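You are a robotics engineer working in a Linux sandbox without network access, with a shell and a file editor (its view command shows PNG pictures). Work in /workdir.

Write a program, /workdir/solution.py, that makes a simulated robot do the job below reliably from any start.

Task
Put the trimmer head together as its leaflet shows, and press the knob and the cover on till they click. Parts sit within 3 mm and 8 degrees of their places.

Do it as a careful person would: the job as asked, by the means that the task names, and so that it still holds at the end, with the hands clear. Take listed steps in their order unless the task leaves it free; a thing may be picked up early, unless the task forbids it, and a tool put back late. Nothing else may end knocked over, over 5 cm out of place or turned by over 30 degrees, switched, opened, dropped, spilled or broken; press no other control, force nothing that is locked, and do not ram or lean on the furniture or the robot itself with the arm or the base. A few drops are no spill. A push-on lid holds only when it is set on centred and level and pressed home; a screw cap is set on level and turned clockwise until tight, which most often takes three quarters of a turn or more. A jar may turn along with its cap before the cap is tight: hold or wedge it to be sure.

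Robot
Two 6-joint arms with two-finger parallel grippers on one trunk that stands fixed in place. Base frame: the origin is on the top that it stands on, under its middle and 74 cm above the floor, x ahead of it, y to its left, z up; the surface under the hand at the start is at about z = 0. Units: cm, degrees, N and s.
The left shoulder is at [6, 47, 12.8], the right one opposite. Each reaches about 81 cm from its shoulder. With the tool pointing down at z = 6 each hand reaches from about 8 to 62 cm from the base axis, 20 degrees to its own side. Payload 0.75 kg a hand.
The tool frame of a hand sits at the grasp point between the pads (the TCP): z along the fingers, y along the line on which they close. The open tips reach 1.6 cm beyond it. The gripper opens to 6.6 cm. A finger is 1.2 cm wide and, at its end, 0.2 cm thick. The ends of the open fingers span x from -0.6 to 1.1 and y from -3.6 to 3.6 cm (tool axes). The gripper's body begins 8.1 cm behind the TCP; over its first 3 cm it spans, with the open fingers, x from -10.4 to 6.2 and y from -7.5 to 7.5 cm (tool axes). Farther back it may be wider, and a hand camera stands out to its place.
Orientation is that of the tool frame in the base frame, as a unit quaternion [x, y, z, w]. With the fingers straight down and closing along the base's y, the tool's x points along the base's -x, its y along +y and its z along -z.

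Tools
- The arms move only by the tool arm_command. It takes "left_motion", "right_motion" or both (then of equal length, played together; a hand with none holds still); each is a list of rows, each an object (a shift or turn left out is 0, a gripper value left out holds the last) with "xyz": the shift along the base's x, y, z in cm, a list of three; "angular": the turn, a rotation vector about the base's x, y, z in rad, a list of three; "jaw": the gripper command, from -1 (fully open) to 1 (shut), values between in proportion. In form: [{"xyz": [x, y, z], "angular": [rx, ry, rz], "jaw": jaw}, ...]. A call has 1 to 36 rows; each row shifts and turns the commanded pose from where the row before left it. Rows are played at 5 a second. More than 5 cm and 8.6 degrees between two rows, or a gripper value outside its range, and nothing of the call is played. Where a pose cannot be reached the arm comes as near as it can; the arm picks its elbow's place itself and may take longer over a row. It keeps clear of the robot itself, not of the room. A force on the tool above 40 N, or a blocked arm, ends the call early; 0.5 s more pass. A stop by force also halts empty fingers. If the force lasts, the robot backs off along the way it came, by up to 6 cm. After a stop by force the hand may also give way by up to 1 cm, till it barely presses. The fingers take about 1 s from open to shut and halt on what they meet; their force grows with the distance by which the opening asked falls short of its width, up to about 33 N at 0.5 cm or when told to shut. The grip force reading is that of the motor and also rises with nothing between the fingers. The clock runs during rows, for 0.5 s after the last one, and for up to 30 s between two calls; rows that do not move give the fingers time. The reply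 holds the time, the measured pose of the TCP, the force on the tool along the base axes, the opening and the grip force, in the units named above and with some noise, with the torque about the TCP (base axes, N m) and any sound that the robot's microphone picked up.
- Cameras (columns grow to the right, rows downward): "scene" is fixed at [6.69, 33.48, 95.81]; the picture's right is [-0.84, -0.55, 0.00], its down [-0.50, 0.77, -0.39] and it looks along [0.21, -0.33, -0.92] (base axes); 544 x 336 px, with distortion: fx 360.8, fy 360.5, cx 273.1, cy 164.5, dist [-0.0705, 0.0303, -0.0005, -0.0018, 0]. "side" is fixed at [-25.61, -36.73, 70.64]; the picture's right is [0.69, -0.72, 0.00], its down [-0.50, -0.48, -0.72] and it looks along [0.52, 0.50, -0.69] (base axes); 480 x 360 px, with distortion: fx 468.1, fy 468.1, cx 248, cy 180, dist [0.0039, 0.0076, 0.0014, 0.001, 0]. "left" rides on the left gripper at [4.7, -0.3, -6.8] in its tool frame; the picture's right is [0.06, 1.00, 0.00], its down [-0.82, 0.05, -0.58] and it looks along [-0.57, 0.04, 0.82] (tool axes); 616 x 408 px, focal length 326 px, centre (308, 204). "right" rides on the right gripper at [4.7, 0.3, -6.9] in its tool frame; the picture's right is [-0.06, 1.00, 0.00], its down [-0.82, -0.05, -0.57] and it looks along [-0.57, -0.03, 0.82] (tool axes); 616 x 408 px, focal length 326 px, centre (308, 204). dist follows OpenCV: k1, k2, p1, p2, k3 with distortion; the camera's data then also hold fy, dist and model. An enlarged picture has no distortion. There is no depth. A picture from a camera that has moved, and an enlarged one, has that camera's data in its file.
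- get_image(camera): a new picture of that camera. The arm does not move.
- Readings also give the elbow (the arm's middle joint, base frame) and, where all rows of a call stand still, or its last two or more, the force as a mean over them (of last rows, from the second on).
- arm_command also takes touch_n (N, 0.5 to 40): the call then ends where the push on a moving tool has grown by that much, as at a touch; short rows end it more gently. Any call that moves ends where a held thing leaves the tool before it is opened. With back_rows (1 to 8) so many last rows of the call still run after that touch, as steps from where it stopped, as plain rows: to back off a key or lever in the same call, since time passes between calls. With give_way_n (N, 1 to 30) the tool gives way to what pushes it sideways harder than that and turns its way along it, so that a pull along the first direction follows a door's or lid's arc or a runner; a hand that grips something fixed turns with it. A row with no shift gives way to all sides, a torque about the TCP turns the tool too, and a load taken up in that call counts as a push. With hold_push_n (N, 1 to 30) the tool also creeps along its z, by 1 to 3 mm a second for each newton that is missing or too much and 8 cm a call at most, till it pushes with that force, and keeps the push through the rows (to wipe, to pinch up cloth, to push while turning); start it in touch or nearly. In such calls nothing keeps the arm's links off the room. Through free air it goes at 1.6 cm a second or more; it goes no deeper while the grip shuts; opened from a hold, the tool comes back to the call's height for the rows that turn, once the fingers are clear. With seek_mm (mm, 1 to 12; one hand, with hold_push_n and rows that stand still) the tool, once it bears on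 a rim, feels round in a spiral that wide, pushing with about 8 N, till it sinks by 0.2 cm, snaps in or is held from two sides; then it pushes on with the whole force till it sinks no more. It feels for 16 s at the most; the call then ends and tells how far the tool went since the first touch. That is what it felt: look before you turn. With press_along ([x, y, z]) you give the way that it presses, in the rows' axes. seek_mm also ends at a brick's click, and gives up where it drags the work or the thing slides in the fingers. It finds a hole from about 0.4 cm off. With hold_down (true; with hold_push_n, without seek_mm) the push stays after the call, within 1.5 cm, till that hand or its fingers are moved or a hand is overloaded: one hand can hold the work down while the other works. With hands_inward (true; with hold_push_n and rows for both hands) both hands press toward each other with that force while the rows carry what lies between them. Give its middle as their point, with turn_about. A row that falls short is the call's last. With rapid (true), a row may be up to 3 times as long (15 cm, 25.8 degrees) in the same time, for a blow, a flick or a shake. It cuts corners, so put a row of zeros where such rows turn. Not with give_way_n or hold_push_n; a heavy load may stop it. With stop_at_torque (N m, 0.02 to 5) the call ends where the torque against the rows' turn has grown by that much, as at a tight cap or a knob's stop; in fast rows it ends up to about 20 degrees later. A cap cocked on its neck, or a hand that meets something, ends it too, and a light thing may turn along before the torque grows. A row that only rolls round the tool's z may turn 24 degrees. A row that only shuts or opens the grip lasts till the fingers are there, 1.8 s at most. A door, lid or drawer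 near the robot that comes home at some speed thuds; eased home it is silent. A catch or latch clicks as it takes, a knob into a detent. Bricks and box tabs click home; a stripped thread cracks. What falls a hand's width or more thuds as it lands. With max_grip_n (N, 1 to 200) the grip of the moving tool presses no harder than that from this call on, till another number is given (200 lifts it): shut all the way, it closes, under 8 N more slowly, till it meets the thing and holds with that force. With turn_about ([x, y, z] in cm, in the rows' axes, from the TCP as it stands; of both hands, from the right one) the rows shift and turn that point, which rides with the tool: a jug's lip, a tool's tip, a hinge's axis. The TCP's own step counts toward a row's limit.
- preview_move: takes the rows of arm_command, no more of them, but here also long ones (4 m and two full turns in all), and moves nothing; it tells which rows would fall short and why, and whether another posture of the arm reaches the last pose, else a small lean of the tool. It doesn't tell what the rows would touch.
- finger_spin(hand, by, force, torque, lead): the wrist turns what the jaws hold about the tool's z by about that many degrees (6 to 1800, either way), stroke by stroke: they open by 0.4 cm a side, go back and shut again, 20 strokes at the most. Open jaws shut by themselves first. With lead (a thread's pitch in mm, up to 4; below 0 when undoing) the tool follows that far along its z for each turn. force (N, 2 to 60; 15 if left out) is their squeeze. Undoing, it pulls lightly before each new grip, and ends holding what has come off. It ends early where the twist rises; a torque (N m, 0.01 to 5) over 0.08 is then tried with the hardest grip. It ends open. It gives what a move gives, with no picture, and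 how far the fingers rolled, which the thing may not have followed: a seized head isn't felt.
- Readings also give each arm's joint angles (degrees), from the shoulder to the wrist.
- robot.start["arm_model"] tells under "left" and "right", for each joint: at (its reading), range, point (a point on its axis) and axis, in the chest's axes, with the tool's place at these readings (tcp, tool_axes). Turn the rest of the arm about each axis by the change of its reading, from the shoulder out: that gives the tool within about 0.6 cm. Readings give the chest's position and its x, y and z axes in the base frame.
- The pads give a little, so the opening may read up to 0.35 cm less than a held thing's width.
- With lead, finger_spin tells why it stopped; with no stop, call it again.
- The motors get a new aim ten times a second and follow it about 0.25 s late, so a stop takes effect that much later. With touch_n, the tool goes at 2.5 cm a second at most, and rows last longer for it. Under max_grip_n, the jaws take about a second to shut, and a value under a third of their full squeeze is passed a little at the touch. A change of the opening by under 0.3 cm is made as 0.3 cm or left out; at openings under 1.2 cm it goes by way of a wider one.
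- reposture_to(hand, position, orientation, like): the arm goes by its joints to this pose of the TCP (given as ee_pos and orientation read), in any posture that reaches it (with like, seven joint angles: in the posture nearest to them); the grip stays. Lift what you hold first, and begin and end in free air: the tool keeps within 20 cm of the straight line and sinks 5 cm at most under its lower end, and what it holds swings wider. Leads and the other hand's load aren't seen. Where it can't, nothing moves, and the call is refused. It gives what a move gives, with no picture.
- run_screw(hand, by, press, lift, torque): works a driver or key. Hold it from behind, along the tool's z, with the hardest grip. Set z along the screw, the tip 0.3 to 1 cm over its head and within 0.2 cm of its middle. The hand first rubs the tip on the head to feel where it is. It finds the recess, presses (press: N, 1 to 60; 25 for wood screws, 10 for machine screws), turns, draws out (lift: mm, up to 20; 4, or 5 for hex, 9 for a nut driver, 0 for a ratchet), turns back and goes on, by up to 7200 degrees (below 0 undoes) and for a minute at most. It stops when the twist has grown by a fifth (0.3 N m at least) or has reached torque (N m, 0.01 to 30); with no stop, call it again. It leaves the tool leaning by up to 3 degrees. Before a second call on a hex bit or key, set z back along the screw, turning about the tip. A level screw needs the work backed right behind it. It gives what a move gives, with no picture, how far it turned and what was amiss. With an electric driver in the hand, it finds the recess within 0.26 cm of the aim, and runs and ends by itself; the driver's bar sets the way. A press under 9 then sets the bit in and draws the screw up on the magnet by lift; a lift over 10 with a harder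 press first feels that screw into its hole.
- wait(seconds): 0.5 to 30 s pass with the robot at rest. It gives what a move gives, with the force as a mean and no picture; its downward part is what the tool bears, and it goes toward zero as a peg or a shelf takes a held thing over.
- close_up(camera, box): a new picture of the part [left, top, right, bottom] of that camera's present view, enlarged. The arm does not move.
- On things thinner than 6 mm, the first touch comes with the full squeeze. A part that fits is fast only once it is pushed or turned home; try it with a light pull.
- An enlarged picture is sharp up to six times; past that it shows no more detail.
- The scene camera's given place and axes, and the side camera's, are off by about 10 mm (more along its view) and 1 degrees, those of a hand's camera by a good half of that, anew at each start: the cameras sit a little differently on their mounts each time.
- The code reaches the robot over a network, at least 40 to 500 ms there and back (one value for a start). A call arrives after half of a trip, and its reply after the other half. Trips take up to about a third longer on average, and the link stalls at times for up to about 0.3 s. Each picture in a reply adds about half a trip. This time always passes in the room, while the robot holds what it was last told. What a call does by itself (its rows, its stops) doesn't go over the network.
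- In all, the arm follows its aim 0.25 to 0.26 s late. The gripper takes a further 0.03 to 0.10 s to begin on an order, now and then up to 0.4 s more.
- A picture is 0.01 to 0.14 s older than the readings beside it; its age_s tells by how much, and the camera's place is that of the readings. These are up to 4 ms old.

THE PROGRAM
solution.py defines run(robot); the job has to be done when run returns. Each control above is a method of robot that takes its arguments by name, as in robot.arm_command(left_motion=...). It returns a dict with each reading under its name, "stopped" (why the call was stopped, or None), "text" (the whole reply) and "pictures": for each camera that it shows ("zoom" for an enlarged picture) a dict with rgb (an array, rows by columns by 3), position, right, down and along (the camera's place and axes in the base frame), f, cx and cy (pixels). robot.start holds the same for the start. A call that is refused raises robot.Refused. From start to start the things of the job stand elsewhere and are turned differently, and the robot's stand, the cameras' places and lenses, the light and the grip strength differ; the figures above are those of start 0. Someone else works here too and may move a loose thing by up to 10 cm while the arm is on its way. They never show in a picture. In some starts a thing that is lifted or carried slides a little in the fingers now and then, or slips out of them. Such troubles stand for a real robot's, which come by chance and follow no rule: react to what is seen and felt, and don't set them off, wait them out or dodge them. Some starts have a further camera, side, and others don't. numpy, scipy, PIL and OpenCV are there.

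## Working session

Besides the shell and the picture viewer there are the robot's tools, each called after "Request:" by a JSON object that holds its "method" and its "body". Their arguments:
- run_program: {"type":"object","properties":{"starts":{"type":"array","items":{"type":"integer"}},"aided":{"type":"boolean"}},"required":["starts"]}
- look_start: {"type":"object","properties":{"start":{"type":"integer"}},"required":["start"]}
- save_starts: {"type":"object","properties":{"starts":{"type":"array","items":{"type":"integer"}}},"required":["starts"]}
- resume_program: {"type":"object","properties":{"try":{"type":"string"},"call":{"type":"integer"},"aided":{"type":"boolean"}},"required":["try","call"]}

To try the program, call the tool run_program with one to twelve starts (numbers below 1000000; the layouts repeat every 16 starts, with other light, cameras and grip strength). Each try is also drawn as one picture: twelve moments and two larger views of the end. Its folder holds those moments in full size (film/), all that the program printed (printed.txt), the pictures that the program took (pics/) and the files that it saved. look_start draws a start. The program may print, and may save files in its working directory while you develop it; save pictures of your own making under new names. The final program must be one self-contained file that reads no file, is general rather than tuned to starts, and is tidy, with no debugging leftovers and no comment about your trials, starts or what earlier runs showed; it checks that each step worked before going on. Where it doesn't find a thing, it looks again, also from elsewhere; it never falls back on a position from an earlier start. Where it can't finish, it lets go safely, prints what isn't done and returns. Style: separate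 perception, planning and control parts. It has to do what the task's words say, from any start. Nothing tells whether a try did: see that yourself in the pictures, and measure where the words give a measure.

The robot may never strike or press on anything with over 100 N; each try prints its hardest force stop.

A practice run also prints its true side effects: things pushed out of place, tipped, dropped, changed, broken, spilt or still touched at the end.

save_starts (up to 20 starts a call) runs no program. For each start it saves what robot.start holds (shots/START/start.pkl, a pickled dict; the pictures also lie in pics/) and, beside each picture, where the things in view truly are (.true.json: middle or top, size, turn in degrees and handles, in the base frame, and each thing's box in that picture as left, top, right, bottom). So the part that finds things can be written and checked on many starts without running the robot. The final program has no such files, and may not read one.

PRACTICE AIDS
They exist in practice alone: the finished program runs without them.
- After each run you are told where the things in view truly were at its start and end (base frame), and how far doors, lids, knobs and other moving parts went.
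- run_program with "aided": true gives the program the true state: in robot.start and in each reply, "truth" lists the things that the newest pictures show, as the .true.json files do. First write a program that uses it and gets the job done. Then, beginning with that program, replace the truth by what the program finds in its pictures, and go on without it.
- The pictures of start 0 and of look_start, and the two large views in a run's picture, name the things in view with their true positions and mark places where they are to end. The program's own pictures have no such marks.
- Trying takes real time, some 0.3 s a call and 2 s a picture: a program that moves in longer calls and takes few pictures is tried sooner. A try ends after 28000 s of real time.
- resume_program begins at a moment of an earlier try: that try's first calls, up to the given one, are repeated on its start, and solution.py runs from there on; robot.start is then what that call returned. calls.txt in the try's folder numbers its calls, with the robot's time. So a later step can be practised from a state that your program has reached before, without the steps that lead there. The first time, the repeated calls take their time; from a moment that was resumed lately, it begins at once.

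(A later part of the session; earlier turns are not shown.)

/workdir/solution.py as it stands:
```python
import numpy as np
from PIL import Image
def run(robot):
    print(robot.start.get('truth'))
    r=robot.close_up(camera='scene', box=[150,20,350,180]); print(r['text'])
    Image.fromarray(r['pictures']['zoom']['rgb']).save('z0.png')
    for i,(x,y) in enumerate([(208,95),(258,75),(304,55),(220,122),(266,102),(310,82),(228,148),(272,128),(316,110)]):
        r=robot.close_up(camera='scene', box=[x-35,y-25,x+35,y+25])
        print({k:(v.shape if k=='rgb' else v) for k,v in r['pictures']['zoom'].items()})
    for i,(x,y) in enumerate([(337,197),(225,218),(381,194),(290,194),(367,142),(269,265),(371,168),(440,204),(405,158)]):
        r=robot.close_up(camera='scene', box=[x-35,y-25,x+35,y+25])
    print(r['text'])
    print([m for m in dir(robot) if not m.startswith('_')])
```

Request:
{"method": "run_program", "body": {"starts": [9], "aided": true}}

```text
start 9: the program ran to its end; ended at 8 s after 19 calls; force stops 0; side effects: none; picture: runs/002_start9/film.png
truly, at the start (base frame, cm): trimmer head housing middle [17.0, -6.2, 1.9], turned 37.0 degrees; line eyelet middle [24.6, 22.7, 0.9], turned 103.0 degrees; line eyelet middle [12.5, -17.2, 0.9], turned 162.0 degrees; drive hub middle [22.9, 4.7, 1.1], turned -99.0 degrees; bump spring middle [27.6, -21.3, 1.3], turned -51.0 degrees; wound spool middle [8.4, 17.8, 2.2], turned 153.0 degrees; bump knob middle [20.1, -18.1, 1.4], turned -174.0 degrees; spool cover middle [3.3, -29.9, 1.3], turned -131.0 degrees; trimmer line spool middle [59.4, 34.0, 58.2], turned -86.0 degrees
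truly, at the end (base frame, cm): trimmer head housing middle [17.0, -6.2, 1.9], turned 37.0 degrees; line eyelet middle [24.6, 22.7, 0.9], turned 103.0 degrees; line eyelet middle [12.5, -17.2, 0.9], turned 162.0 degrees; drive hub middle [22.9, 4.7, 1.1], turned -99.0 degrees; bump spring middle [27.6, -21.3, 1.3], turned -51.0 degrees; wound spool middle [8.4, 17.8, 2.2], turned 153.0 degrees; bump knob middle [20.1, -18.1, 1.4], turned -174.0 degrees; spool cover middle [3.3, -29.9, 1.3], turned -131.0 degrees; trimmer line spool middle [59.4, 34.0, 58.2], turned -86.0 degrees
ze': [8.4, 8.4, 4.3], 'yaw': -86.0, 'tilt': 0, 'foot_top_z': [56.0, 60.3]}]
2.06 times; it has an f, cx and cy of its own
{'position': array([ -9.74,  24.72, 108.95]), 'right': array([-0.4219, -0.9066,  0.    ]), 'down': array([-0.8396,  0.3907, -0.3773]), 'along': array([ 0.3421, -0.1592, -0.9261]), 'f': 2812.6, 'cx': 702.3, 'cy': 626.5, 'age_s': 0.049, 'rgb': (333, 544, 3)}
{'position': array([ -9.74,  24.72, 108.95]), 'right': array([-0.4219, -0.9066,  0.    ]), 'down': array([-0.8396,  0.3907, -0.3773]), 'along': array([ 0.3421, -0.1592, -0.9261]), 'f': 2807.8, 'cx': 371.3, 'cy': 757.6, 'age_s': 0.039, 'rgb': (333, 544, 3)}
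{'position': array([ -9.74,  24.72, 108.95]), 'right': array([-0.4219, -0.9066,  0.    ]), 'down': array([-0.8396,  0.3907, -0.3773]), 'along': array([ 0.3421, -0.1592, -0.9261]), 'f': 2788.9, 'cx': 67.6, 'cy': 886.6, 'age_s': 0.022, 'rgb': (333, 544, 3)}
{'position': array([ -9.74,  24.72, 108.95]), 'right': array([-0.4219, -0.9066,  0.    ]), 'down': array([-0.8396,  0.3907, -0.3773]), 'along': array([ 0.3421, -0.1592, -0.9261]), 'f': 2827.0, 'cx': 624.6, 'cy': 448.8, 'age_s': 0.019, 'rgb': (333, 544, 3)}
{'position': array([ -9.74,  24.72, 108.95]), 'right': array([-0.4219, -0.9066,  0.    ]), 'down': array([-0.8396,  0.3907, -0.3773]), 'along': array([ 0.3421, -0.1592, -0.9261]), 'f': 2822.2, 'cx': 318.8, 'cy': 580.9, 'age_s': 0.035, 'rgb': (333, 544, 3)}
{'position': array([ -9.74,  24.72, 108.95]), 'right': array([-0.4219, -0.9066,  0.    ]), 'down': array([-0.8396,  0.3907, -0.3773]), 'along': array([ 0.3421, -0.1592, -0.9261]), 'f': 2803.0, 'cx': 28.0, 'cy': 711.2, 'age_s': 0.022, 'rgb': (333, 544, 3)}
{'position': array([ -9.74,  24.72, 108.95]), 'right': array([-0.4219, -0.9066,  0.    ]), 'down': array([-0.8396,  0.3907, -0.3773]), 'along': array([ 0.3421, -0.1592, -0.9261]), 'f': 2831.8, 'cx': 571.7, 'cy': 276.3, 'age_s': 0.022, 'rgb': (333, 544, 3)}
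{'position': array([ -9.74,  24.72, 108.95]), 'right': array([-0.4219, -0.9066,  0.    ]), 'down': array([-0.8396,  0.3907, -0.3773]), 'along': array([ 0.3421, -0.1592, -0.9261]), 'f': 2831.8, 'cx': 279.0, 'cy': 409.1, 'age_s': 0.025, 'rgb': (333, 544, 3)}
{'position': array([ -9.74,  24.72, 108.95]), 'right': array([-0.4219, -0.9066,  0.    ]), 'down': array([-0.8396,  0.3907, -0.3773]), 'along': array([ 0.3421, -0.1592, -0.9261]), 'f': 2817.4, 'cx': -12.7, 'cy': 527.7, 'age_s': 0.032, 'rgb': (333, 544, 3)}
6.57 times; it has an f, cx and cy of its own
['Refused', 'start']
```

```bash
cd /workdir; ls -R runs/002_start9 | head -80; cat runs/002_start9/calls.txt; python3 -c "
from PIL import Image
import glob
fs=sorted(glob.glob('runs/002_start9/pics/*zoom*.png'))
print(fs)
for k in range(2):
    W=Image.new('RGB',(544*3,336*3))
    for j in range(9):
        W.paste(Image.open(fs[1+k*9+j]),((j%3)*544,(j//3)*336))
    W.save(f'tmp/z{k}.png')
"
```

```text
runs/002_start9:
calls.txt
film
film.png
pics
printed.txt
solution.py
z0.png

runs/002_start9/film:
00_0s.png
01_0s.png
02_0s.png
03_5s.png
04_5s.png
05_5s.png
06_5s.png
07_5s.png
08_5s.png
09_8s.png
10_8s.png
11_8s.png

runs/002_start9/pics:
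000_left.json
000_left.png
000_right.json
000_right.png
000_scene.json
000_scene.png
000_side.json
000_side.png
001_zoom.json
001_zoom.png
002_zoom.json
002_zoom.png
003_zoom.json
003_zoom.png
004_zoom.json
004_zoom.png
005_zoom.json
005_zoom.png
006_zoom.json
006_zoom.png
007_zoom.json
007_zoom.png
008_zoom.json
008_zoom.png
009_zoom.json
009_zoom.png
010_zoom.json
010_zoom.png
011_zoom.json
011_zoom.png
012_zoom.json
012_zoom.png
014_zoom.json
014_zoom.png
015_zoom.json
015_zoom.png
016_zoom.json
016_zoom.png
017_zoom.json
017_zoom.png
018_zoom.json
018_zoom.png
019_zoom.json
019_zoom.png
020_zoom.json
020_zoom.png
1 0.2 s close_up
2 0.7 s close_up
3 1.1 s close_up
4 1.5 s close_up
5 2.0 s close_up
6 2.5 s close_up
7 2.9 s close_up
8 3.3 s close_up
9 3.8 s close_up
10 4.2 s close_up
11 4.7 s close_up
12 5.1 s close_up
13 5.5 s close_up
14 5.9 s close_up
15 6.3 s close_up
16 6.7 s close_up
17 7.3 s close_up
18 7.7 s close_up
19 8.1 s close_up
['runs/002_start9/pics/001_zoom.png', 'runs/002_start9/pics/002_zoom.png', 'runs/002_start9/pics/003_zoom.png', 'runs/002_start9/pics/004_zoom.png', 'runs/002_start9/pics/005_zoom.png', 'runs/002_start9/pics/006_zoom.png', 'runs/002_start9/pics/007_zoom.png', 'runs/002_start9/pics/008_zoom.png', 'runs/002_start9/pics/009_zoom.png', 'runs/002_start9/pics/010_zoom.png', 'runs/002_start9/pics/011_zoom.png', 'runs/002_start9/pics/012_zoom.png', 'runs/002_start9/pics/014_zoom.png', 'runs/002_start9/pics/015_zoom.png', 'runs/002_start9/pics/016_zoom.png', 'runs/002_start9/pics/017_zoom.png', 'runs/002_start9/pics/018_zoom.png', 'runs/002_start9/pics/019_zoom.png', 'runs/002_start9/pics/020_zoom.png']
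```

View /workdir/tmp/z0.png

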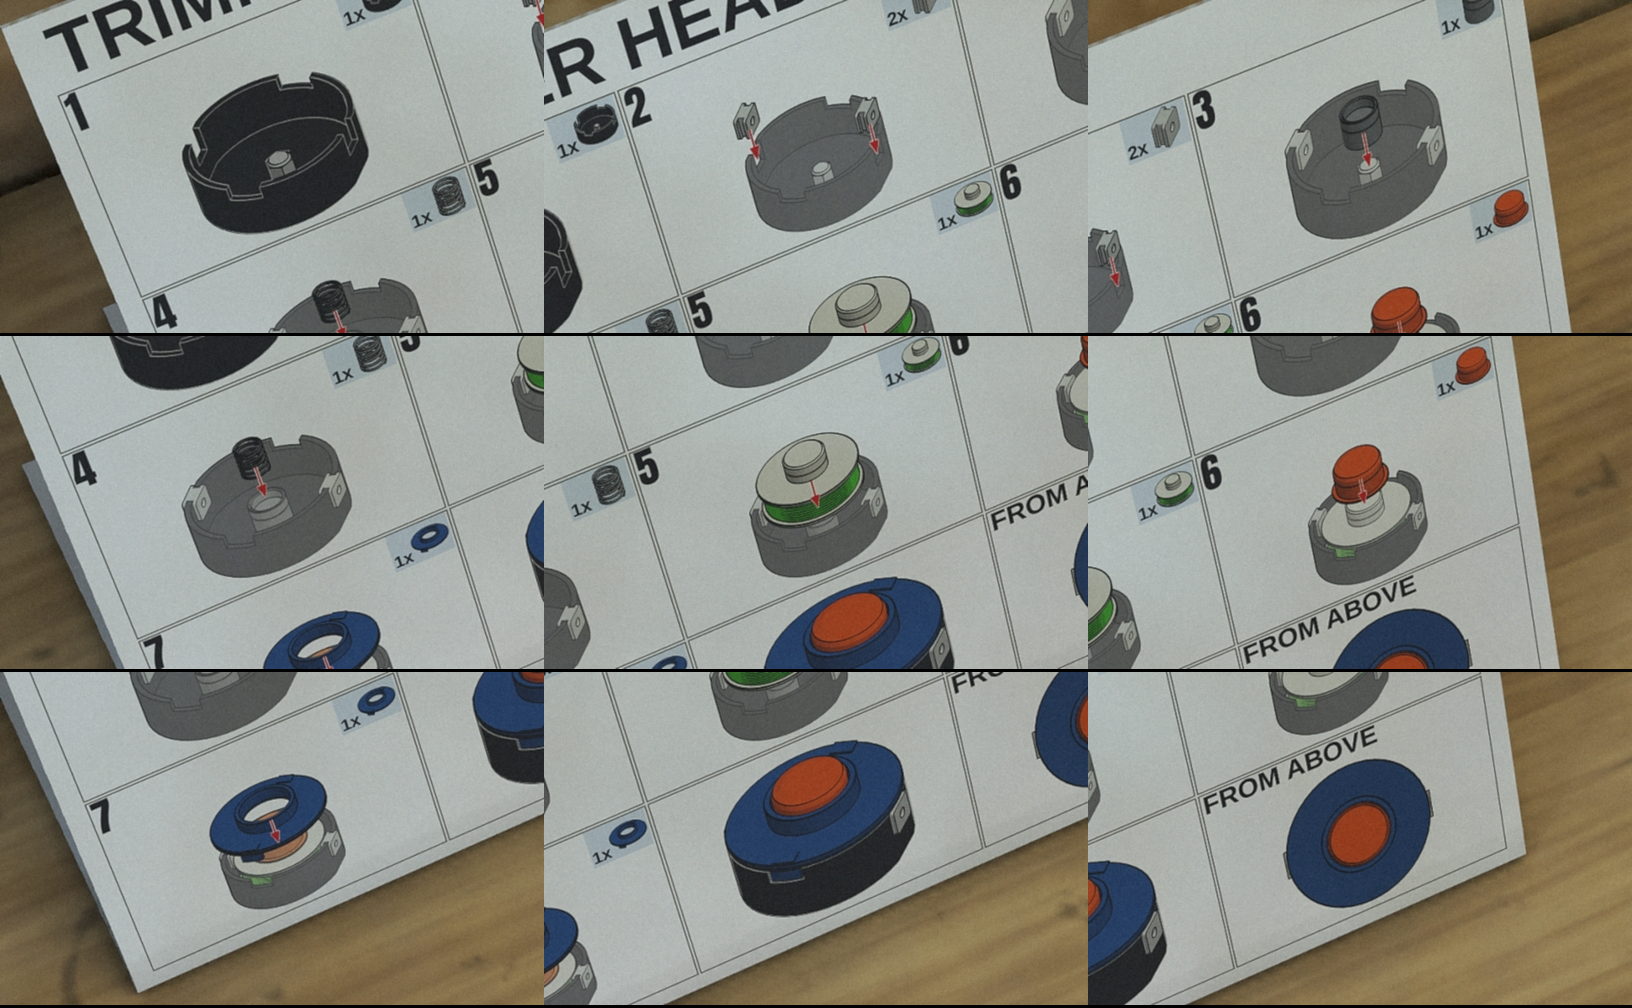

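View /workdir/tmp/z1.png

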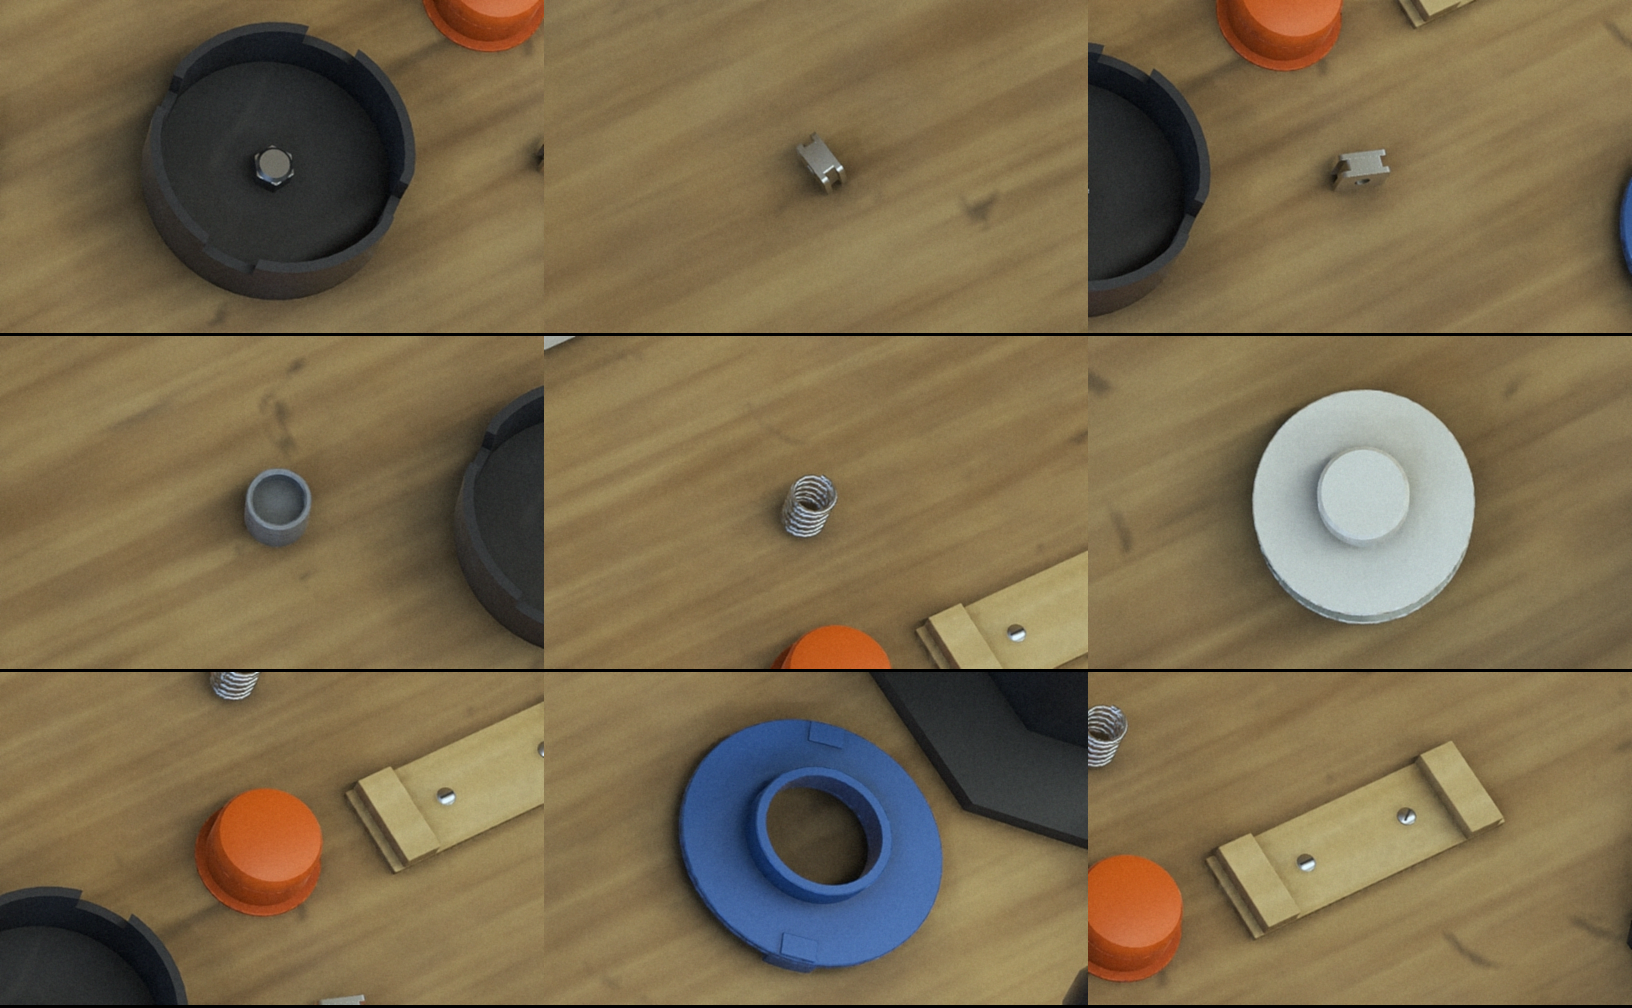

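```bash
cd /workdir; mkdir -p lib; cat > lib/exp_base.py <<'EOF'
import numpy as np, pickle, time
from scipy.spatial.transform import Rotation as Rot
LOG=[]
def down(yaw=0.0, pitch=0.0):
    # tool pointing down; yaw about base z ; pitch about tool y
    return Rot.from_euler('z',yaw,degrees=True)*Rot.from_quat([0,1,0,0])*Rot.from_euler('y',pitch,degrees=True)
class Arm:
    def __init__(s,robot,side,st):
        s.robot=robot; s.side=side; s.st=st
        s.cp=np.array(st[side+'_ee_pos']); s.cr=Rot.from_quat(st[side+'_orientation']); s.jaw=-1
    @property
    def p(s): return np.array(s.st[s.side+'_ee_pos'])
    @property
    def r(s): return Rot.from_quat(s.st[s.side+'_orientation'])
    def cmd(s,rows,**kw):
        r=s.robot.arm_command(**{s.side+'_motion':rows},**kw); s.st=r; return r
    def goto(s,p,r=None,step=3.0,ang=7.0,jaw=None,**kw):
        p=np.array(p,float); r=s.r if r is None else r
        d=p-s.p; w=(r*s.r.inv()).as_rotvec()
        n=int(max(1,np.ceil(np.linalg.norm(d)/step),np.ceil(np.degrees(np.linalg.norm(w))/ang)))
        row={'xyz':(d/n).tolist(),'angular':(w/n).tolist()}
        if jaw is not None: row['jaw']=jaw
        return s.cmd([row]*n,**kw)
def show(tag,r,side):
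    print(tag,'t',r['clock'],'p',r[side+'_ee_pos'],'q',r[side+'_orientation'],'F',r[side+'_contact_force'],'w',r[side+'_gripper_width'],r[side+'_gripper_force'],'stop',r['stopped'],list(r['pictures']))
EOF
cat lib/exp_base.py > solution.py; cat >> solution.py <<'EOF'
def run(robot):
    st=robot.start
    T={t['name']:t for t in st['truth']}
    R=Arm(robot,'right',st); L=Arm(robot,'left',st)
    r=L.goto([30,35,25],down()); print(r['text']); print(list(r.keys()))
    h=np.array(T['trimmer head housing']['centre'])
    R.st=r
    r=R.goto([h[0],h[1],12],down()); show('a',r,'right')
    for i in range(2):
        r=R.cmd([{}]); show('hold',r,'right')
    for d in [[0.1,0,0]]*5+[[-0.1,0,0]]*8+[[0,0.1,0]]*5+[[0,-0.1,0]]*8+[[0,0,-0.1]]*5+[[0,0,0.1]]*8:
        r=R.cmd([{'xyz':d}]); show(str(d),r,'right')
    t=time.time(); r=robot.get_image(camera='right'); print(time.time()-t, r['text'])
    r=R.cmd([{'jaw':1}]*5); show('shut',r,'right')
    r=robot.get_image(camera='right')
    r=robot.close_up(camera='right',box=[208,60,408,200]); print(r['text'])
    r=robot.get_image(camera='scene')
EOF
```

```text
(no output)
```

Request:
{"method": "run_program", "body": {"starts": [0], "aided": true}}

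```text
start 0: the program ran to its end; ended at 58 s after 48 calls; force stops 0; side effects: none; picture: runs/003_start0/film.png
truly, at the start (base frame, cm): trimmer head housing middle [32.8, -1.7, 1.9], turned -78.0 degrees; line eyelet middle [39.1, 20.3, 0.9], turned 9.0 degrees; line eyelet middle [16.6, 15.1, 0.9], turned -136.0 degrees; drive hub middle [23.3, 3.3, 1.1], turned 161.0 degrees; bump spring middle [29.5, 9.1, 1.3], turned 8.0 degrees; wound spool middle [21.3, 29.7, 2.2], turned -94.0 degrees; bump knob middle [43.9, -10.6, 1.4], turned -23.0 degrees; spool cover middle [15.0, -13.4, 1.3], turned -38.0 degrees; trimmer head leaflet middle [61.4, -5.8, 13.3], turned -98.0 degrees
truly, at the end (base frame, cm): trimmer head housing middle [32.8, -1.7, 1.9], turned -78.0 degrees; line eyelet middle [39.1, 20.3, 0.9], turned 9.0 degrees; line eyelet middle [16.6, 15.1, 0.9], turned -136.0 degrees; drive hub middle [23.3, 3.3, 1.1], turned 161.0 degrees; bump spring middle [29.5, 9.1, 1.3], turned 8.0 degrees; wound spool middle [21.3, 29.7, 2.2], turned -94.0 degrees; bump knob middle [43.9, -10.6, 1.4], turned -23.0 degrees; spool cover middle [15.0, -13.4, 1.3], turned -38.0 degrees; trimmer head leaflet middle [61.4, -5.8, 13.3], turned -98.0 degrees
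[0, -0.1, 0] t 30.3 p [32.51, -1.71, 11.88] q [0.002, 1.0, -0.003, 0.002] F [2.4, 2.9, 0.6] w 6.6 0.0 stop None []
[0, -0.1, 0] t 31.5 p [32.51, -1.73, 11.82] q [0.002, 1.0, -0.004, 0.002] F [4.1, 6.8, 2.4] w 6.6 0.0 stop None []
[0, -0.1, 0] t 32.6 p [32.45, -1.79, 11.57] q [0.002, 1.0, -0.005, 0.001] F [4.3, 7.5, 1.7] w 6.6 0.0 stop None []
[0, -0.1, 0] t 33.8 p [32.4, -1.87, 11.34] q [0.001, 1.0, -0.007, 0.0] F [5.8, 8.8, 1.6] w 6.6 0.1 stop None []
[0, -0.1, 0] t 35.1 p [32.39, -1.88, 11.33] q [0.001, 1.0, -0.007, -0.001] F [4.9, 8.8, 0.7] w 6.6 0.0 stop None []
[0, -0.1, 0] t 36.3 p [32.27, -2.03, 11.07] q [0.002, 1.0, -0.01, -0.003] F [6.3, 13.3, 0.6] w 6.6 0.0 stop None []
[0, -0.1, 0] t 37.4 p [32.23, -2.07, 10.92] q [0.001, 1.0, -0.011, -0.003] F [7.2, 13.2, 0.8] w 6.6 0.0 stop None []
[0, 0, -0.1] t 38.6 p [32.22, -2.09, 10.88] q [0.002, 1.0, -0.011, -0.003] F [7.5, 12.4, 0.7] w 6.6 0.1 stop None []
[0, 0, -0.1] t 39.8 p [32.22, -2.12, 10.78] q [0.002, 1.0, -0.011, -0.003] F [7.5, 13.5, 0.4] w 6.6 0.1 stop None []
[0, 0, -0.1] t 40.9 p [32.23, -2.1, 10.73] q [0.002, 1.0, -0.01, -0.003] F [4.7, 9.8, 0.4] w 6.6 0.0 stop None []
[0, 0, -0.1] t 42.1 p [32.26, -2.08, 10.74] q [0.002, 1.0, -0.009, -0.003] F [4.5, 9.4, 0.9] w 6.6 0.0 stop None []
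[0, 0, -0.1] t 43.3 p [32.25, -2.09, 10.58] q [0.002, 1.0, -0.009, -0.003] F [5.5, 10.8, 0.5] w 6.6 0.1 stop None []
[0, 0, 0.1] t 44.5 p [32.24, -2.12, 10.59] q [0.002, 1.0, -0.009, -0.003] F [3.6, 7.7, -1.1] w 6.6 0.1 stop None []
[0, 0, 0.1] t 45.6 p [32.21, -2.17, 10.6] q [0.002, 1.0, -0.01, -0.003] F [4.2, 6.5, -1.5] w 6.6 0.1 stop None []
[0, 0, 0.1] t 46.8 p [32.17, -2.26, 10.61] q [0.002, 1.0, -0.012, -0.004] F [1.4, 2.4, -2.2] w 6.6 0.0 stop None []
[0, 0, 0.1] t 48.0 p [32.14, -2.32, 10.64] q [0.002, 1.0, -0.013, -0.005] F [-0.1, 0.8, -3.8] w 6.6 0.0 stop None []
[0, 0, 0.1] t 49.2 p [32.15, -2.32, 10.68] q [0.002, 1.0, -0.013, -0.005] F [2.0, 4.9, -1.9] w 6.6 0.0 stop None []
[0, 0, 0.1] t 50.4 p [32.11, -2.36, 10.81] q [0.002, 1.0, -0.014, -0.006] F [-0.8, -0.2, -3.4] w 6.6 0.0 stop None []
[0, 0, 0.1] t 51.5 p [32.16, -2.32, 10.97] q [0.002, 1.0, -0.013, -0.005] F [-1.5, -0.4, -4.4] w 6.6 0.1 stop None []
[0, 0, 0.1] t 52.7 p [32.15, -2.33, 11.02] q [0.002, 1.0, -0.013, -0.005] F [0.0, 0.5, -3.0] w 6.6 0.1 stop None []
0.456636905670166 taken
shut t 56.1 p [32.16, -2.34, 11.17] q [0.002, 1.0, -0.013, -0.006] F [-1.5, -1.3, -3.2] w 0.0 22.9 stop None []
2.91 times; it has an f, cx and cy of its own
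```

```bash
cd /workdir; d=$(ls -d runs/* | tail -1); cat $d/printed.txt; ls $d/pics
```

```text
clock: 2.2
left_ee_pos: [30.01, 34.78, 25.37]
left_orientation: [0.0, 1.0, -0.002, -0.002]
left_contact_force: [4.1, -3.7, 2.2]
left_ft_torque: [0.02, -0.1, 0.06]
left_gripper_width: 6.6
left_gripper_force: 0.1
left_joint angles: [26.8, -16.7, 0.0, 102.7, 0.3, 94.1, 26.8]
left_elbow: [3.41, 48.3, 43.21]
right_ee_pos: [32.59, -13.57, 24.46]
right_orientation: [-0.004, 1.0, -0.006, -0.005]
right_contact_force: [2.6, 4.6, 1.7]
right_ft_torque: [-0.07, 0.08, 0.0]
right_gripper_width: 6.6
right_gripper_force: 0.0
right_joint angles: [51.5, 14.6, 0.0, 67.5, 0.1, 98.9, 51.0]
right_elbow: [14.31, -36.61, 40.28]
left joints allow a turn about the tool's z of: [200.0, -140.0]
chest position: [-0.0, -0.01, 12.8]
chest axes: [[1.0, 0.0, 0.0], [0.0, 1.0, 0.0], [0.0, 0.0, 1.0]]
['stopped', 'text', 'clock', 'left_ee_pos', 'left_orientation', 'left_contact_force', 'left_ft_torque', 'left_gripper_width', 'left_gripper_force', 'left_joint angles', 'left_elbow', 'right_ee_pos', 'right_orientation', 'right_contact_force', 'right_ft_torque', 'right_gripper_width', 'right_gripper_force', 'right_joint angles', 'right_elbow', "left joints allow a turn about the tool's z of", 'chest position', 'chest axes', 'truth', 'pictures']
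a t 4.4 p [32.57, -2.42, 11.91] q [0.001, 1.0, -0.005, 0.0] F [-6.4, -10.4, -3.1] w 6.6 0.0 stop None []
hold t 5.6 p [32.6, -2.38, 11.92] q [0.001, 1.0, -0.005, 0.0] F [-6.2, -10.5, -1.1] w 6.6 0.0 stop None []
hold t 6.7 p [32.63, -2.36, 11.92] q [0.001, 1.0, -0.005, 0.001] F [-5.1, -9.9, -2.1] w 6.6 0.1 stop None []
[0.1, 0, 0] t 7.9 p [32.65, -2.27, 11.9] q [0.001, 1.0, -0.005, 0.001] F [-6.6, -11.5, -1.3] w 6.6 0.1 stop None []
[0.1, 0, 0] t 9.1 p [32.73, -2.15, 11.9] q [0.001, 1.0, -0.004, 0.001] F [-6.5, -11.5, -3.1] w 6.6 0.0 stop None []
[0.1, 0, 0] t 10.2 p [32.75, -2.12, 11.92] q [0.001, 1.0, -0.004, 0.001] F [-6.6, -11.2, -2.3] w 6.6 0.0 stop None []
[0.1, 0, 0] t 11.4 p [32.82, -2.03, 11.87] q [0.001, 1.0, -0.004, 0.001] F [-6.3, -10.2, -1.6] w 6.6 0.1 stop None []
[0.1, 0, 0] t 12.6 p [32.85, -1.98, 11.89] q [0.001, 1.0, -0.004, 0.001] F [-7.6, -10.8, -2.2] w 6.6 0.2 stop None []
[-0.1, 0, 0] t 13.8 p [32.87, -1.97, 11.89] q [0.001, 1.0, -0.004, 0.001] F [-1.3, -1.6, 1.6] w 6.6 0.2 stop None []
[-0.1, 0, 0] t 15.0 p [32.87, -1.97, 11.88] q [0.001, 1.0, -0.004, 0.001] F [-3.6, -5.6, -1.1] w 6.6 0.1 stop None []
[-0.1, 0, 0] t 16.2 p [32.88, -1.96, 11.88] q [0.001, 1.0, -0.004, 0.001] F [-0.4, -2.5, 0.7] w 6.6 0.0 stop None []
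[-0.1, 0, 0] t 17.3 p [32.92, -1.91, 11.85] q [0.001, 1.0, -0.003, 0.002] F [3.3, 3.2, 2.5] w 6.6 0.0 stop None []
[-0.1, 0, 0] t 18.5 p [32.89, -1.93, 11.8] q [0.002, 1.0, -0.003, 0.002] F [3.2, 3.1, 1.5] w 6.6 0.1 stop None []
[-0.1, 0, 0] t 19.7 p [32.87, -1.93, 11.78] q [0.002, 1.0, -0.004, 0.002] F [2.7, 3.4, 1.6] w 6.6 0.0 stop None []
[-0.1, 0, 0] t 20.9 p [32.8, -2.0, 11.57] q [0.002, 1.0, -0.005, 0.001] F [4.5, 6.5, 2.2] w 6.6 0.0 stop None []
[-0.1, 0, 0] t 22.0 p [32.58, -1.97, 11.44] q [0.002, 1.0, -0.006, 0.0] F [5.5, 8.1, 2.8] w 6.6 0.1 stop None []
[0, 0.1, 0] t 23.3 p [32.54, -1.93, 11.43] q [0.002, 1.0, -0.006, 0.0] F [5.6, 6.8, 1.4] w 6.6 0.0 stop None []
[0, 0.1, 0] t 24.4 p [32.52, -1.92, 11.43] q [0.002, 1.0, -0.006, 0.0] F [-1.2, -2.6, -1.7] w 6.6 0.0 stop None []
[0, 0.1, 0] t 25.6 p [32.51, -1.91, 11.44] q [0.002, 1.0, -0.006, 0.0] F [-0.1, -1.3, -1.5] w 6.6 0.0 stop None []
[0, 0.1, 0] t 26.8 p [32.49, -1.88, 11.6] q [0.002, 1.0, -0.006, 0.0] F [-5.2, -9.6, -2.3] w 6.6 0.0 stop None []
[0, 0.1, 0] t 27.9 p [32.53, -1.79, 11.89] q [0.002, 1.0, -0.005, 0.001] F [-6.0, -10.6, -2.8] w 6.6 0.1 stop None []
[0, -0.1, 0] t 29.1 p [32.5, -1.76, 11.89] q [0.002, 1.0, -0.005, 0.001] F [-3.5, -8.0, -1.9] w 6.6 0.0 stop None []
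[0, -0.1, 0] t 30.3 p [32.51, -1.71, 11.88] q [0.002, 1.0, -0.003, 0.002] F [2.4, 2.9, 0.6] w 6.6 0.0 stop None []
[0, -0.1, 0] t 31.5 p [32.51, -1.73, 11.82] q [0.002, 1.0, -0.004, 0.002] F [4.1, 6.8, 2.4] w 6.6 0.0 stop None []
[0, -0.1, 0] t 32.6 p [32.45, -1.79, 11.57] q [0.002, 1.0, -0.005, 0.001] F [4.3, 7.5, 1.7] w 6.6 0.0 stop None []
[0, -0.1, 0] t 33.8 p [32.4, -1.87, 11.34] q [0.001, 1.0, -0.007, 0.0] F [5.8, 8.8, 1.6] w 6.6 0.1 stop None []
[0, -0.1, 0] t 35.1 p [32.39, -1.88, 11.33] q [0.001, 1.0, -0.007, -0.001] F [4.9, 8.8, 0.7] w 6.6 0.0 stop None []
[0, -0.1, 0] t 36.3 p [32.27, -2.03, 11.07] q [0.002, 1.0, -0.01, -0.003] F [6.3, 13.3, 0.6] w 6.6 0.0 stop None []
[0, -0.1, 0] t 37.4 p [32.23, -2.07, 10.92] q [0.001, 1.0, -0.011, -0.003] F [7.2, 13.2, 0.8] w 6.6 0.0 stop None []
[0, 0, -0.1] t 38.6 p [32.22, -2.09, 10.88] q [0.002, 1.0, -0.011, -0.003] F [7.5, 12.4, 0.7] w 6.6 0.1 stop None []
[0, 0, -0.1] t 39.8 p [32.22, -2.12, 10.78] q [0.002, 1.0, -0.011, -0.003] F [7.5, 13.5, 0.4] w 6.6 0.1 stop None []
[0, 0, -0.1] t 40.9 p [32.23, -2.1, 10.73] q [0.002, 1.0, -0.01, -0.003] F [4.7, 9.8, 0.4] w 6.6 0.0 stop None []
[0, 0, -0.1] t 42.1 p [32.26, -2.08, 10.74] q [0.002, 1.0, -0.009, -0.003] F [4.5, 9.4, 0.9] w 6.6 0.0 stop None []
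[0, 0, -0.1] t 43.3 p [32.25, -2.09, 10.58] q [0.002, 1.0, -0.009, -0.003] F [5.5, 10.8, 0.5] w 6.6 0.1 stop None []
[0, 0, 0.1] t 44.5 p [32.24, -2.12, 10.59] q [0.002, 1.0, -0.009, -0.003] F [3.6, 7.7, -1.1] w 6.6 0.1 stop None []
[0, 0, 0.1] t 45.6 p [32.21, -2.17, 10.6] q [0.002, 1.0, -0.01, -0.003] F [4.2, 6.5, -1.5] w 6.6 0.1 stop None []
[0, 0, 0.1] t 46.8 p [32.17, -2.26, 10.61] q [0.002, 1.0, -0.012, -0.004] F [1.4, 2.4, -2.2] w 6.6 0.0 stop None []
[0, 0, 0.1] t 48.0 p [32.14, -2.32, 10.64] q [0.002, 1.0, -0.013, -0.005] F [-0.1, 0.8, -3.8] w 6.6 0.0 stop None []
[0, 0, 0.1] t 49.2 p [32.15, -2.32, 10.68] q [0.002, 1.0, -0.013, -0.005] F [2.0, 4.9, -1.9] w 6.6 0.0 stop None []
[0, 0, 0.1] t 50.4 p [32.11, -2.36, 10.81] q [0.002, 1.0, -0.014, -0.006] F [-0.8, -0.2, -3.4] w 6.6 0.0 stop None []
[0, 0, 0.1] t 51.5 p [32.16, -2.32, 10.97] q [0.002, 1.0, -0.013, -0.005] F [-1.5, -0.4, -4.4] w 6.6 0.1 stop None []
[0, 0, 0.1] t 52.7 p [32.15, -2.33, 11.02] q [0.002, 1.0, -0.013, -0.005] F [0.0, 0.5, -3.0] w 6.6 0.1 stop None []
0.456636905670166 taken
shut t 56.1 p [32.16, -2.34, 11.17] q [0.002, 1.0, -0.013, -0.006] F [-1.5, -1.3, -3.2] w 0.0 22.9 stop None []
2.91 times; it has an f, cx and cy of its own
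000_left.json
000_left.png
000_right.json
000_right.png
000_scene.json
000_scene.png
000_side.json
000_side.png
053_right.json
053_right.png
055_right.json
055_right.png
056_zoom.json
056_zoom.png
057_scene.json
057_scene.png
```

```bash
cd /workdir; cat > lib/mont.py <<'EOF'
import sys
from PIL import Image, ImageDraw
def mont(fs,out,cols=2,scale=1.0):
    ims=[Image.open(f).convert('RGB') if isinstance(f,str) else f for f in fs]
    ims=[im.resize((int(im.width*scale),int(im.height*scale)),Image.LANCZOS) if scale!=1 else im for im in ims]
    w=max(i.width for i in ims); h=max(i.height for i in ims)
    rows=(len(ims)+cols-1)//cols
    W=Image.new('RGB',(w*cols,h*rows))
    for j,im in enumerate(ims):
        W.paste(im,((j%cols)*w,(j//cols)*h))
        if isinstance(fs[j],str): ImageDraw.Draw(W).text(((j%cols)*w+3,(j//cols)*h+3),fs[j].split('/')[-1][:-4],fill=(0,255,255))
    W.save(out)
if __name__=='__main__':
    mont(sys.argv[4:],sys.argv[1],int(sys.argv[2]),float(sys.argv[3]))
EOF
d=runs/003_start0/pics; python3 lib/mont.py tmp/m.png 2 1 $d/053_right.png $d/055_right.png $d/056_zoom.png $d/057_scene.png; cat $d/056_zoom.json
```

```text
{"position": [27.48, -1.89, 18.18], "right": [0.0637, 0.9976, -0.0263], "down": [0.8228, -0.0375, 0.5671], "along": [0.5648, -0.0577, -0.8232], "f": 950.0, "cx": 308.0, "cy": 419.7, "age_s": 0.04}
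```

View /workdir/tmp/m.png

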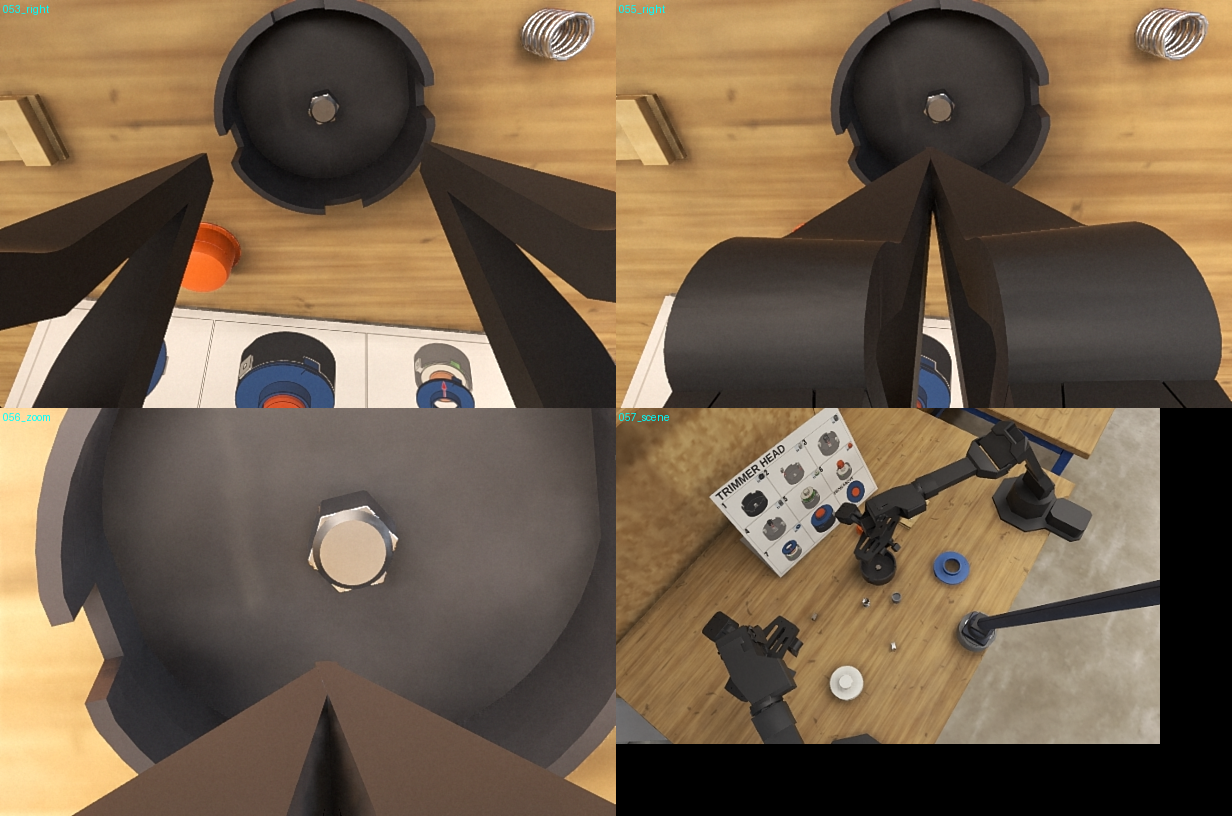

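View /workdir/runs/003_start0/film.png

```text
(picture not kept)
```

```bash
cd /workdir; cat > lib/exp_base.py <<'EOF'
import numpy as np, pickle, time
from scipy.spatial.transform import Rotation as Rot
LOG=[]
def down(yaw=0.0, pitch=0.0):
    # tool pointing down; yaw about base z ; pitch>0 leans the fingers forward (away from camera side)
    return Rot.from_euler('z',yaw,degrees=True)*Rot.from_quat([0,1,0,0])*Rot.from_euler('y',-pitch,degrees=True)
class Bot:
    def __init__(s,robot):
        s.robot=robot; s.st=robot.start; s.log=[]; s.npic=0
        s.arm={k:Arm(s,k) for k in('left','right')}
        s.rec('start',{},robot.start)
    def rec(s,name,kw,r):
        d={k:v for k,v in r.items() if k not in('pictures',)}
        s.log.append(dict(name=name,kw=kw,r=d,cmd={k:(a.cp.copy(),a.cr.as_quat()) for k,a in s.arm.items()},pics=r.get('pictures')))
    def call(s,name,**kw):
        r=getattr(s.robot,name)(**kw)
        if 'left_ee_pos' in r: s.st=r
        s.rec(name,kw,r); return r
    def pic(s,cam,tag=''):
        r=s.call('get_image',camera=cam); s.log[-1]['tag']=tag; return r['pictures'][cam]
    def zoom(s,cam,box,tag=''):
        r=s.call('close_up',camera=cam,box=[int(round(b)) for b in box]); s.log[-1]['tag']=tag; return r['pictures']['zoom']
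    def save(s):
        pickle.dump(s.log,open('log.pkl','wb'))
class Arm:
    def __init__(s,bot,side):
        s.bot=bot; s.side=side
        s.cp=s.p; s.cr=s.r; s.jaw=-1
    @property
    def p(s): return np.array(s.bot.st[s.side+'_ee_pos'])
    @property
    def r(s): return Rot.from_quat(s.bot.st[s.side+'_orientation'])
    def cmd(s,rows,**kw):
        for row in rows:
            s.cp=s.cp+np.array(row.get('xyz',[0,0,0])); s.cr=Rot.from_rotvec(row.get('angular',[0,0,0]))*s.cr
        return s.bot.call('arm_command',**{s.side+'_motion':rows},**kw)
    def goto(s,p,r=None,step=3.0,ang=7.0,jaw=None,**kw):
        p=np.array(p,float); r=s.cr if r is None else r
        d=p-s.cp; w=(r*s.cr.inv()).as_rotvec()
        n=int(max(1,np.ceil(np.linalg.norm(d)/step),np.ceil(np.degrees(np.linalg.norm(w))/ang)))
        row={'xyz':(d/n).tolist(),'angular':(w/n).tolist()}
        if jaw is not None: row['jaw']=jaw
        while n>36:
            s.cmd([row]*36,**kw); n-=36
        return s.cmd([row]*n,**kw)
    def show(s,tag=''):
        r=s.bot.st; side=s.side
        print(tag,'t',r['clock'],'p',r[side+'_ee_pos'],'err',np.round(s.p-s.cp,2),np.round(np.degrees((s.r*s.cr.inv()).as_rotvec()),1),'F',r[side+'_contact_force'],'w',r[side+'_gripper_width'],r[side+'_gripper_force'],'stop',r['stopped'])
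    def look(s,pt,beyond,yaw,pitch,side_off=0.0):
        r=down(yaw,pitch)
        return s.goto(np.array(pt)-r.apply([side_off,0,beyond]),r)
def proj(pic,p):
    d=np.array(p)-pic['position']
    z=d@pic['along']; return np.array([pic['cx']+pic['f']*(d@pic['right'])/z, pic['cy']+pic['f']*(d@pic['down'])/z]),z
def box_at(uv,w):
    h=w*408/616
    u=np.clip(uv[0],w/2,616-w/2); v=np.clip(uv[1],h/2,408-h/2)
    return [u-w/2,v-h/2,u+w/2,v+h/2]
EOF
cat lib/exp_base.py > solution.py; cat >> solution.py <<'EOF'
def run(robot):
    B=Bot(robot); R=B.arm['right']; L=B.arm['left']
    T={}
    for t in robot.start['truth']: T.setdefault(t['name'],[]).append(t)
    try:
        L.goto([30,40,28],down())
        h=np.array(T['trimmer head housing'][0]['centre'])
        for yaw,pitch,d in [(0,0,9),(12,-25,9),(57,0,8),(102,0,8),(102,30,9),(57,30,9),(12,30,9),(-33,0,9),(-33,25,10),(145,0,10),(100,-25,9),(12,0,14),(12,0,6)]:
            R.look(h+[0,0,1],d,yaw,pitch,-0.3*d+0.5); R.show(f'{yaw} {pitch}')
            p=B.pic('right',f'H {yaw} {pitch}')
            uv,z=proj(p,h+[0,0,0.5])
            B.zoom('right',box_at(uv,min(616,326*21/z)),'Hz')
        R.goto([30,-30,25],down())
        for name,pt in [('E',T['line eyelet'][0]['centre']),('hub',T['drive hub'][0]['centre']),('spr',T['bump spring'][0]['centre']),('spool',T['wound spool'][0]['centre'])]:
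            L.goto(L.cp*[1,1,0]+[0,0,18]); L.goto([pt[0],pt[1],18],down(-20))
            for yaw,pitch,d in [(-20,-25,4),(-20,0,4),(-60,0,4),(-60,30,6),(-20,35,6)]:
                if name=='spool': d+=4
                L.look(pt,d,yaw,pitch,-0.2*d); L.show(f'{name} {yaw} {pitch}')
                p=B.pic('left',f'{name} {yaw} {pitch}')
                uv,z=proj(p,pt)
                B.zoom('left',box_at(uv,min(616,326*(16 if name=='spool' else 7)/z)),name+'z')
        L.goto(L.cp*[1,1,0]+[0,0,22]); L.goto([30,40,28],down())
        for name,pt in [('knob',T['bump knob'][0]['centre']),('cover',T['spool cover'][0]['centre'])]:
            R.goto(R.cp*[1,1,0]+[0,0,18]); R.goto([pt[0],pt[1],18],down(20))
            for yaw,pitch,d in [(20,-25,6),(20,0,6),(60,0,6),(60,30,8),(100,30,8)]:
                if name=='cover': d+=3
                R.look(pt,d,yaw,pitch,-0.2*d); R.show(f'{name} {yaw} {pitch}')
                p=B.pic('right',f'{name} {yaw} {pitch}')
                uv,z=proj(p,pt)
                B.zoom('right',box_at(uv,min(616,326*(18 if name=='cover' else 10)/z)),name+'z')
    finally:
        B.save()
EOF
```

```text
(no output)
```

Request:
{"method": "run_program", "body": {"starts": [0], "aided": true}}

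```text
start 0: the program ran to its end; ended at 191 s after 145 calls; force stops 0; side effects: none; picture: runs/004_start0/film.png
truly, at the start (base frame, cm): trimmer head housing middle [32.8, -1.7, 1.9], turned -78.0 degrees; line eyelet middle [39.1, 20.3, 0.9], turned 9.0 degrees; line eyelet middle [16.6, 15.1, 0.9], turned -136.0 degrees; drive hub middle [23.3, 3.3, 1.1], turned 161.0 degrees; bump spring middle [29.5, 9.1, 1.3], turned 8.0 degrees; wound spool middle [21.3, 29.7, 2.2], turned -94.0 degrees; bump knob middle [43.9, -10.6, 1.4], turned -23.0 degrees; spool cover middle [15.0, -13.4, 1.3], turned -38.0 degrees; trimmer head leaflet middle [61.4, -5.8, 13.3], turned -98.0 degrees
truly, at the end (base frame, cm): trimmer head housing middle [32.8, -1.7, 1.9], turned -78.0 degrees; line eyelet middle [39.1, 20.3, 0.9], turned 9.0 degrees; line eyelet middle [16.6, 15.1, 0.9], turned -136.0 degrees; drive hub middle [28.4, 5.6, 1.1], turned 158.0 degrees; bump spring middle [29.5, 9.1, 1.3], turned 8.0 degrees; wound spool middle [21.3, 29.7, 2.2], turned -94.0 degrees; bump knob middle [43.9, -10.6, 1.4], turned -23.0 degrees; spool cover middle [15.0, -13.4, 1.3], turned -38.0 degrees
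2 stop None
spr -20 -25 t 106.3 p [31.62, 10.36, 5.7] err [1.21 1.59 0.44] [-21.3  11.7 -14.4] F [-7.9, 6.9, 0.4] w 6.6 0.0 stop None
spr -20 0 t 109.6 p [30.28, 11.03, 5.17] err [ 1.53  1.66 -0.13] [-13.2   9.9 -23.1] F [6.8, -6.6, -3.5] w 6.6 0.1 stop None
spr -60 0 t 113.1 p [30.63, 11.78, 5.75] err [1.53 1.99 0.45] [ -5.6  16.3 -22.6] F [-5.2, 6.7, -0.2] w 6.6 0.0 stop None
spr -60 30 t 116.5 p [28.69, 14.01, 6.02] err [1.21 1.41 0.12] [  2.2   4.7 -29.1] F [4.6, -6.0, -1.4] w 6.6 0.1 stop None
spr -20 35 t 120.1 p [26.94, 12.32, 5.88] err [1.6  1.71 0.35] [  1.9   3.6 -28.4] F [3.3, -4.3, -0.5] w 6.6 0.0 stop None
spool -20 -25 t 127.6 p [24.11, 30.65, 10.91] err [1.   1.61 0.78] [-22.   11.3 -14.8] F [-6.5, 2.2, 0.0] w 6.6 0.0 stop None
spool -20 0 t 130.8 p [21.4, 31.74, 10.99] err [1.6  1.49 0.79] [-14.3   9.1 -23. ] F [4.9, -1.5, 1.0] w 6.6 0.1 stop None
spool -60 0 t 134.3 p [21.71, 32.8, 10.96] err [1.21 1.71 0.76] [ -6.   16.3 -23.1] F [-3.4, 2.6, -1.2] w 6.6 0.1 stop None
spool -60 30 t 137.7 p [19.53, 36.99, 10.79] err [1.6  1.46 0.93] [  1.5   3.9 -29. ] F [5.0, -0.6, 1.5] w 6.6 0.1 stop None
spool -20 35 t 141.3 p [15.79, 33.69, 10.18] err [1.42 1.47 0.94] [  1.2   3.1 -29. ] F [1.9, -2.0, 2.9] w 6.6 0.0 stop None
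knob 20 -25 t 153.0 p [45.55, -12.57, 7.77] err [ 0.29 -2.47  0.43] [12.7 -5.7 17.5] F [-12.9, -9.5, -1.9] w 6.6 0.0 stop None
knob 20 0 t 156.2 p [43.34, -13.66, 7.13] err [ 0.57 -2.65 -0.27] [ 4.8 -7.6 19.8] F [8.4, 7.3, -0.3] w 6.6 0.0 stop None
knob 60 0 t 159.7 p [43.43, -14.06, 7.85] err [ 0.13 -2.42  0.45] [10.  -2.5 19.8] F [-8.5, -4.8, -1.4] w 6.6 0.1 stop None
knob 60 30 t 163.2 p [41.6, -17.51, 7.62] err [ 0.39 -2.25  0.09] [  4.6 -10.7  19.2] F [7.4, 3.8, -2.9] w 6.6 0.1 stop None
knob 100 30 t 166.7 p [44.86, -18.11, 8.01] err [ 0.02 -2.21  0.48] [11.6 -4.4 18.4] F [-7.5, -2.8, 0.7] w 6.6 0.1 stop None
cover 20 -25 t 175.2 p [17.27, -15.49, 11.09] err [ 0.23 -2.83  0.87] [12.8 -6.4 17.2] F [-3.4, -5.7, -2.0] w 6.6 0.2 stop None
cover 20 0 t 178.6 p [14.58, -16.37, 11.0] err [ 1.27 -2.35  0.7 ] [ 4.3 -5.3 19.9] F [2.8, 5.3, -0.9] w 6.6 0.0 stop None
cover 60 0 t 182.2 p [15.09, -17.17, 10.98] err [ 0.99 -2.21  0.68] [ 7.1 -0.6 20.1] F [1.9, 7.0, 0.4] w 6.6 0.1 stop None
cover 60 30 t 185.4 p [13.55, -20.38, 10.81] err [ 2.25 -0.57  1.08] [-6.6 -2.8 19.6] F [4.1, 5.4, -0.2] w 6.6 0.0 stop None
cover 100 30 t 188.9 p [18.04, -21.59, 10.76] err [ 1.75 -0.9   1.03] [-3.  -5.3 19.6] F [-4.1, -3.0, -2.2] w 6.6 0.1 stop None
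```

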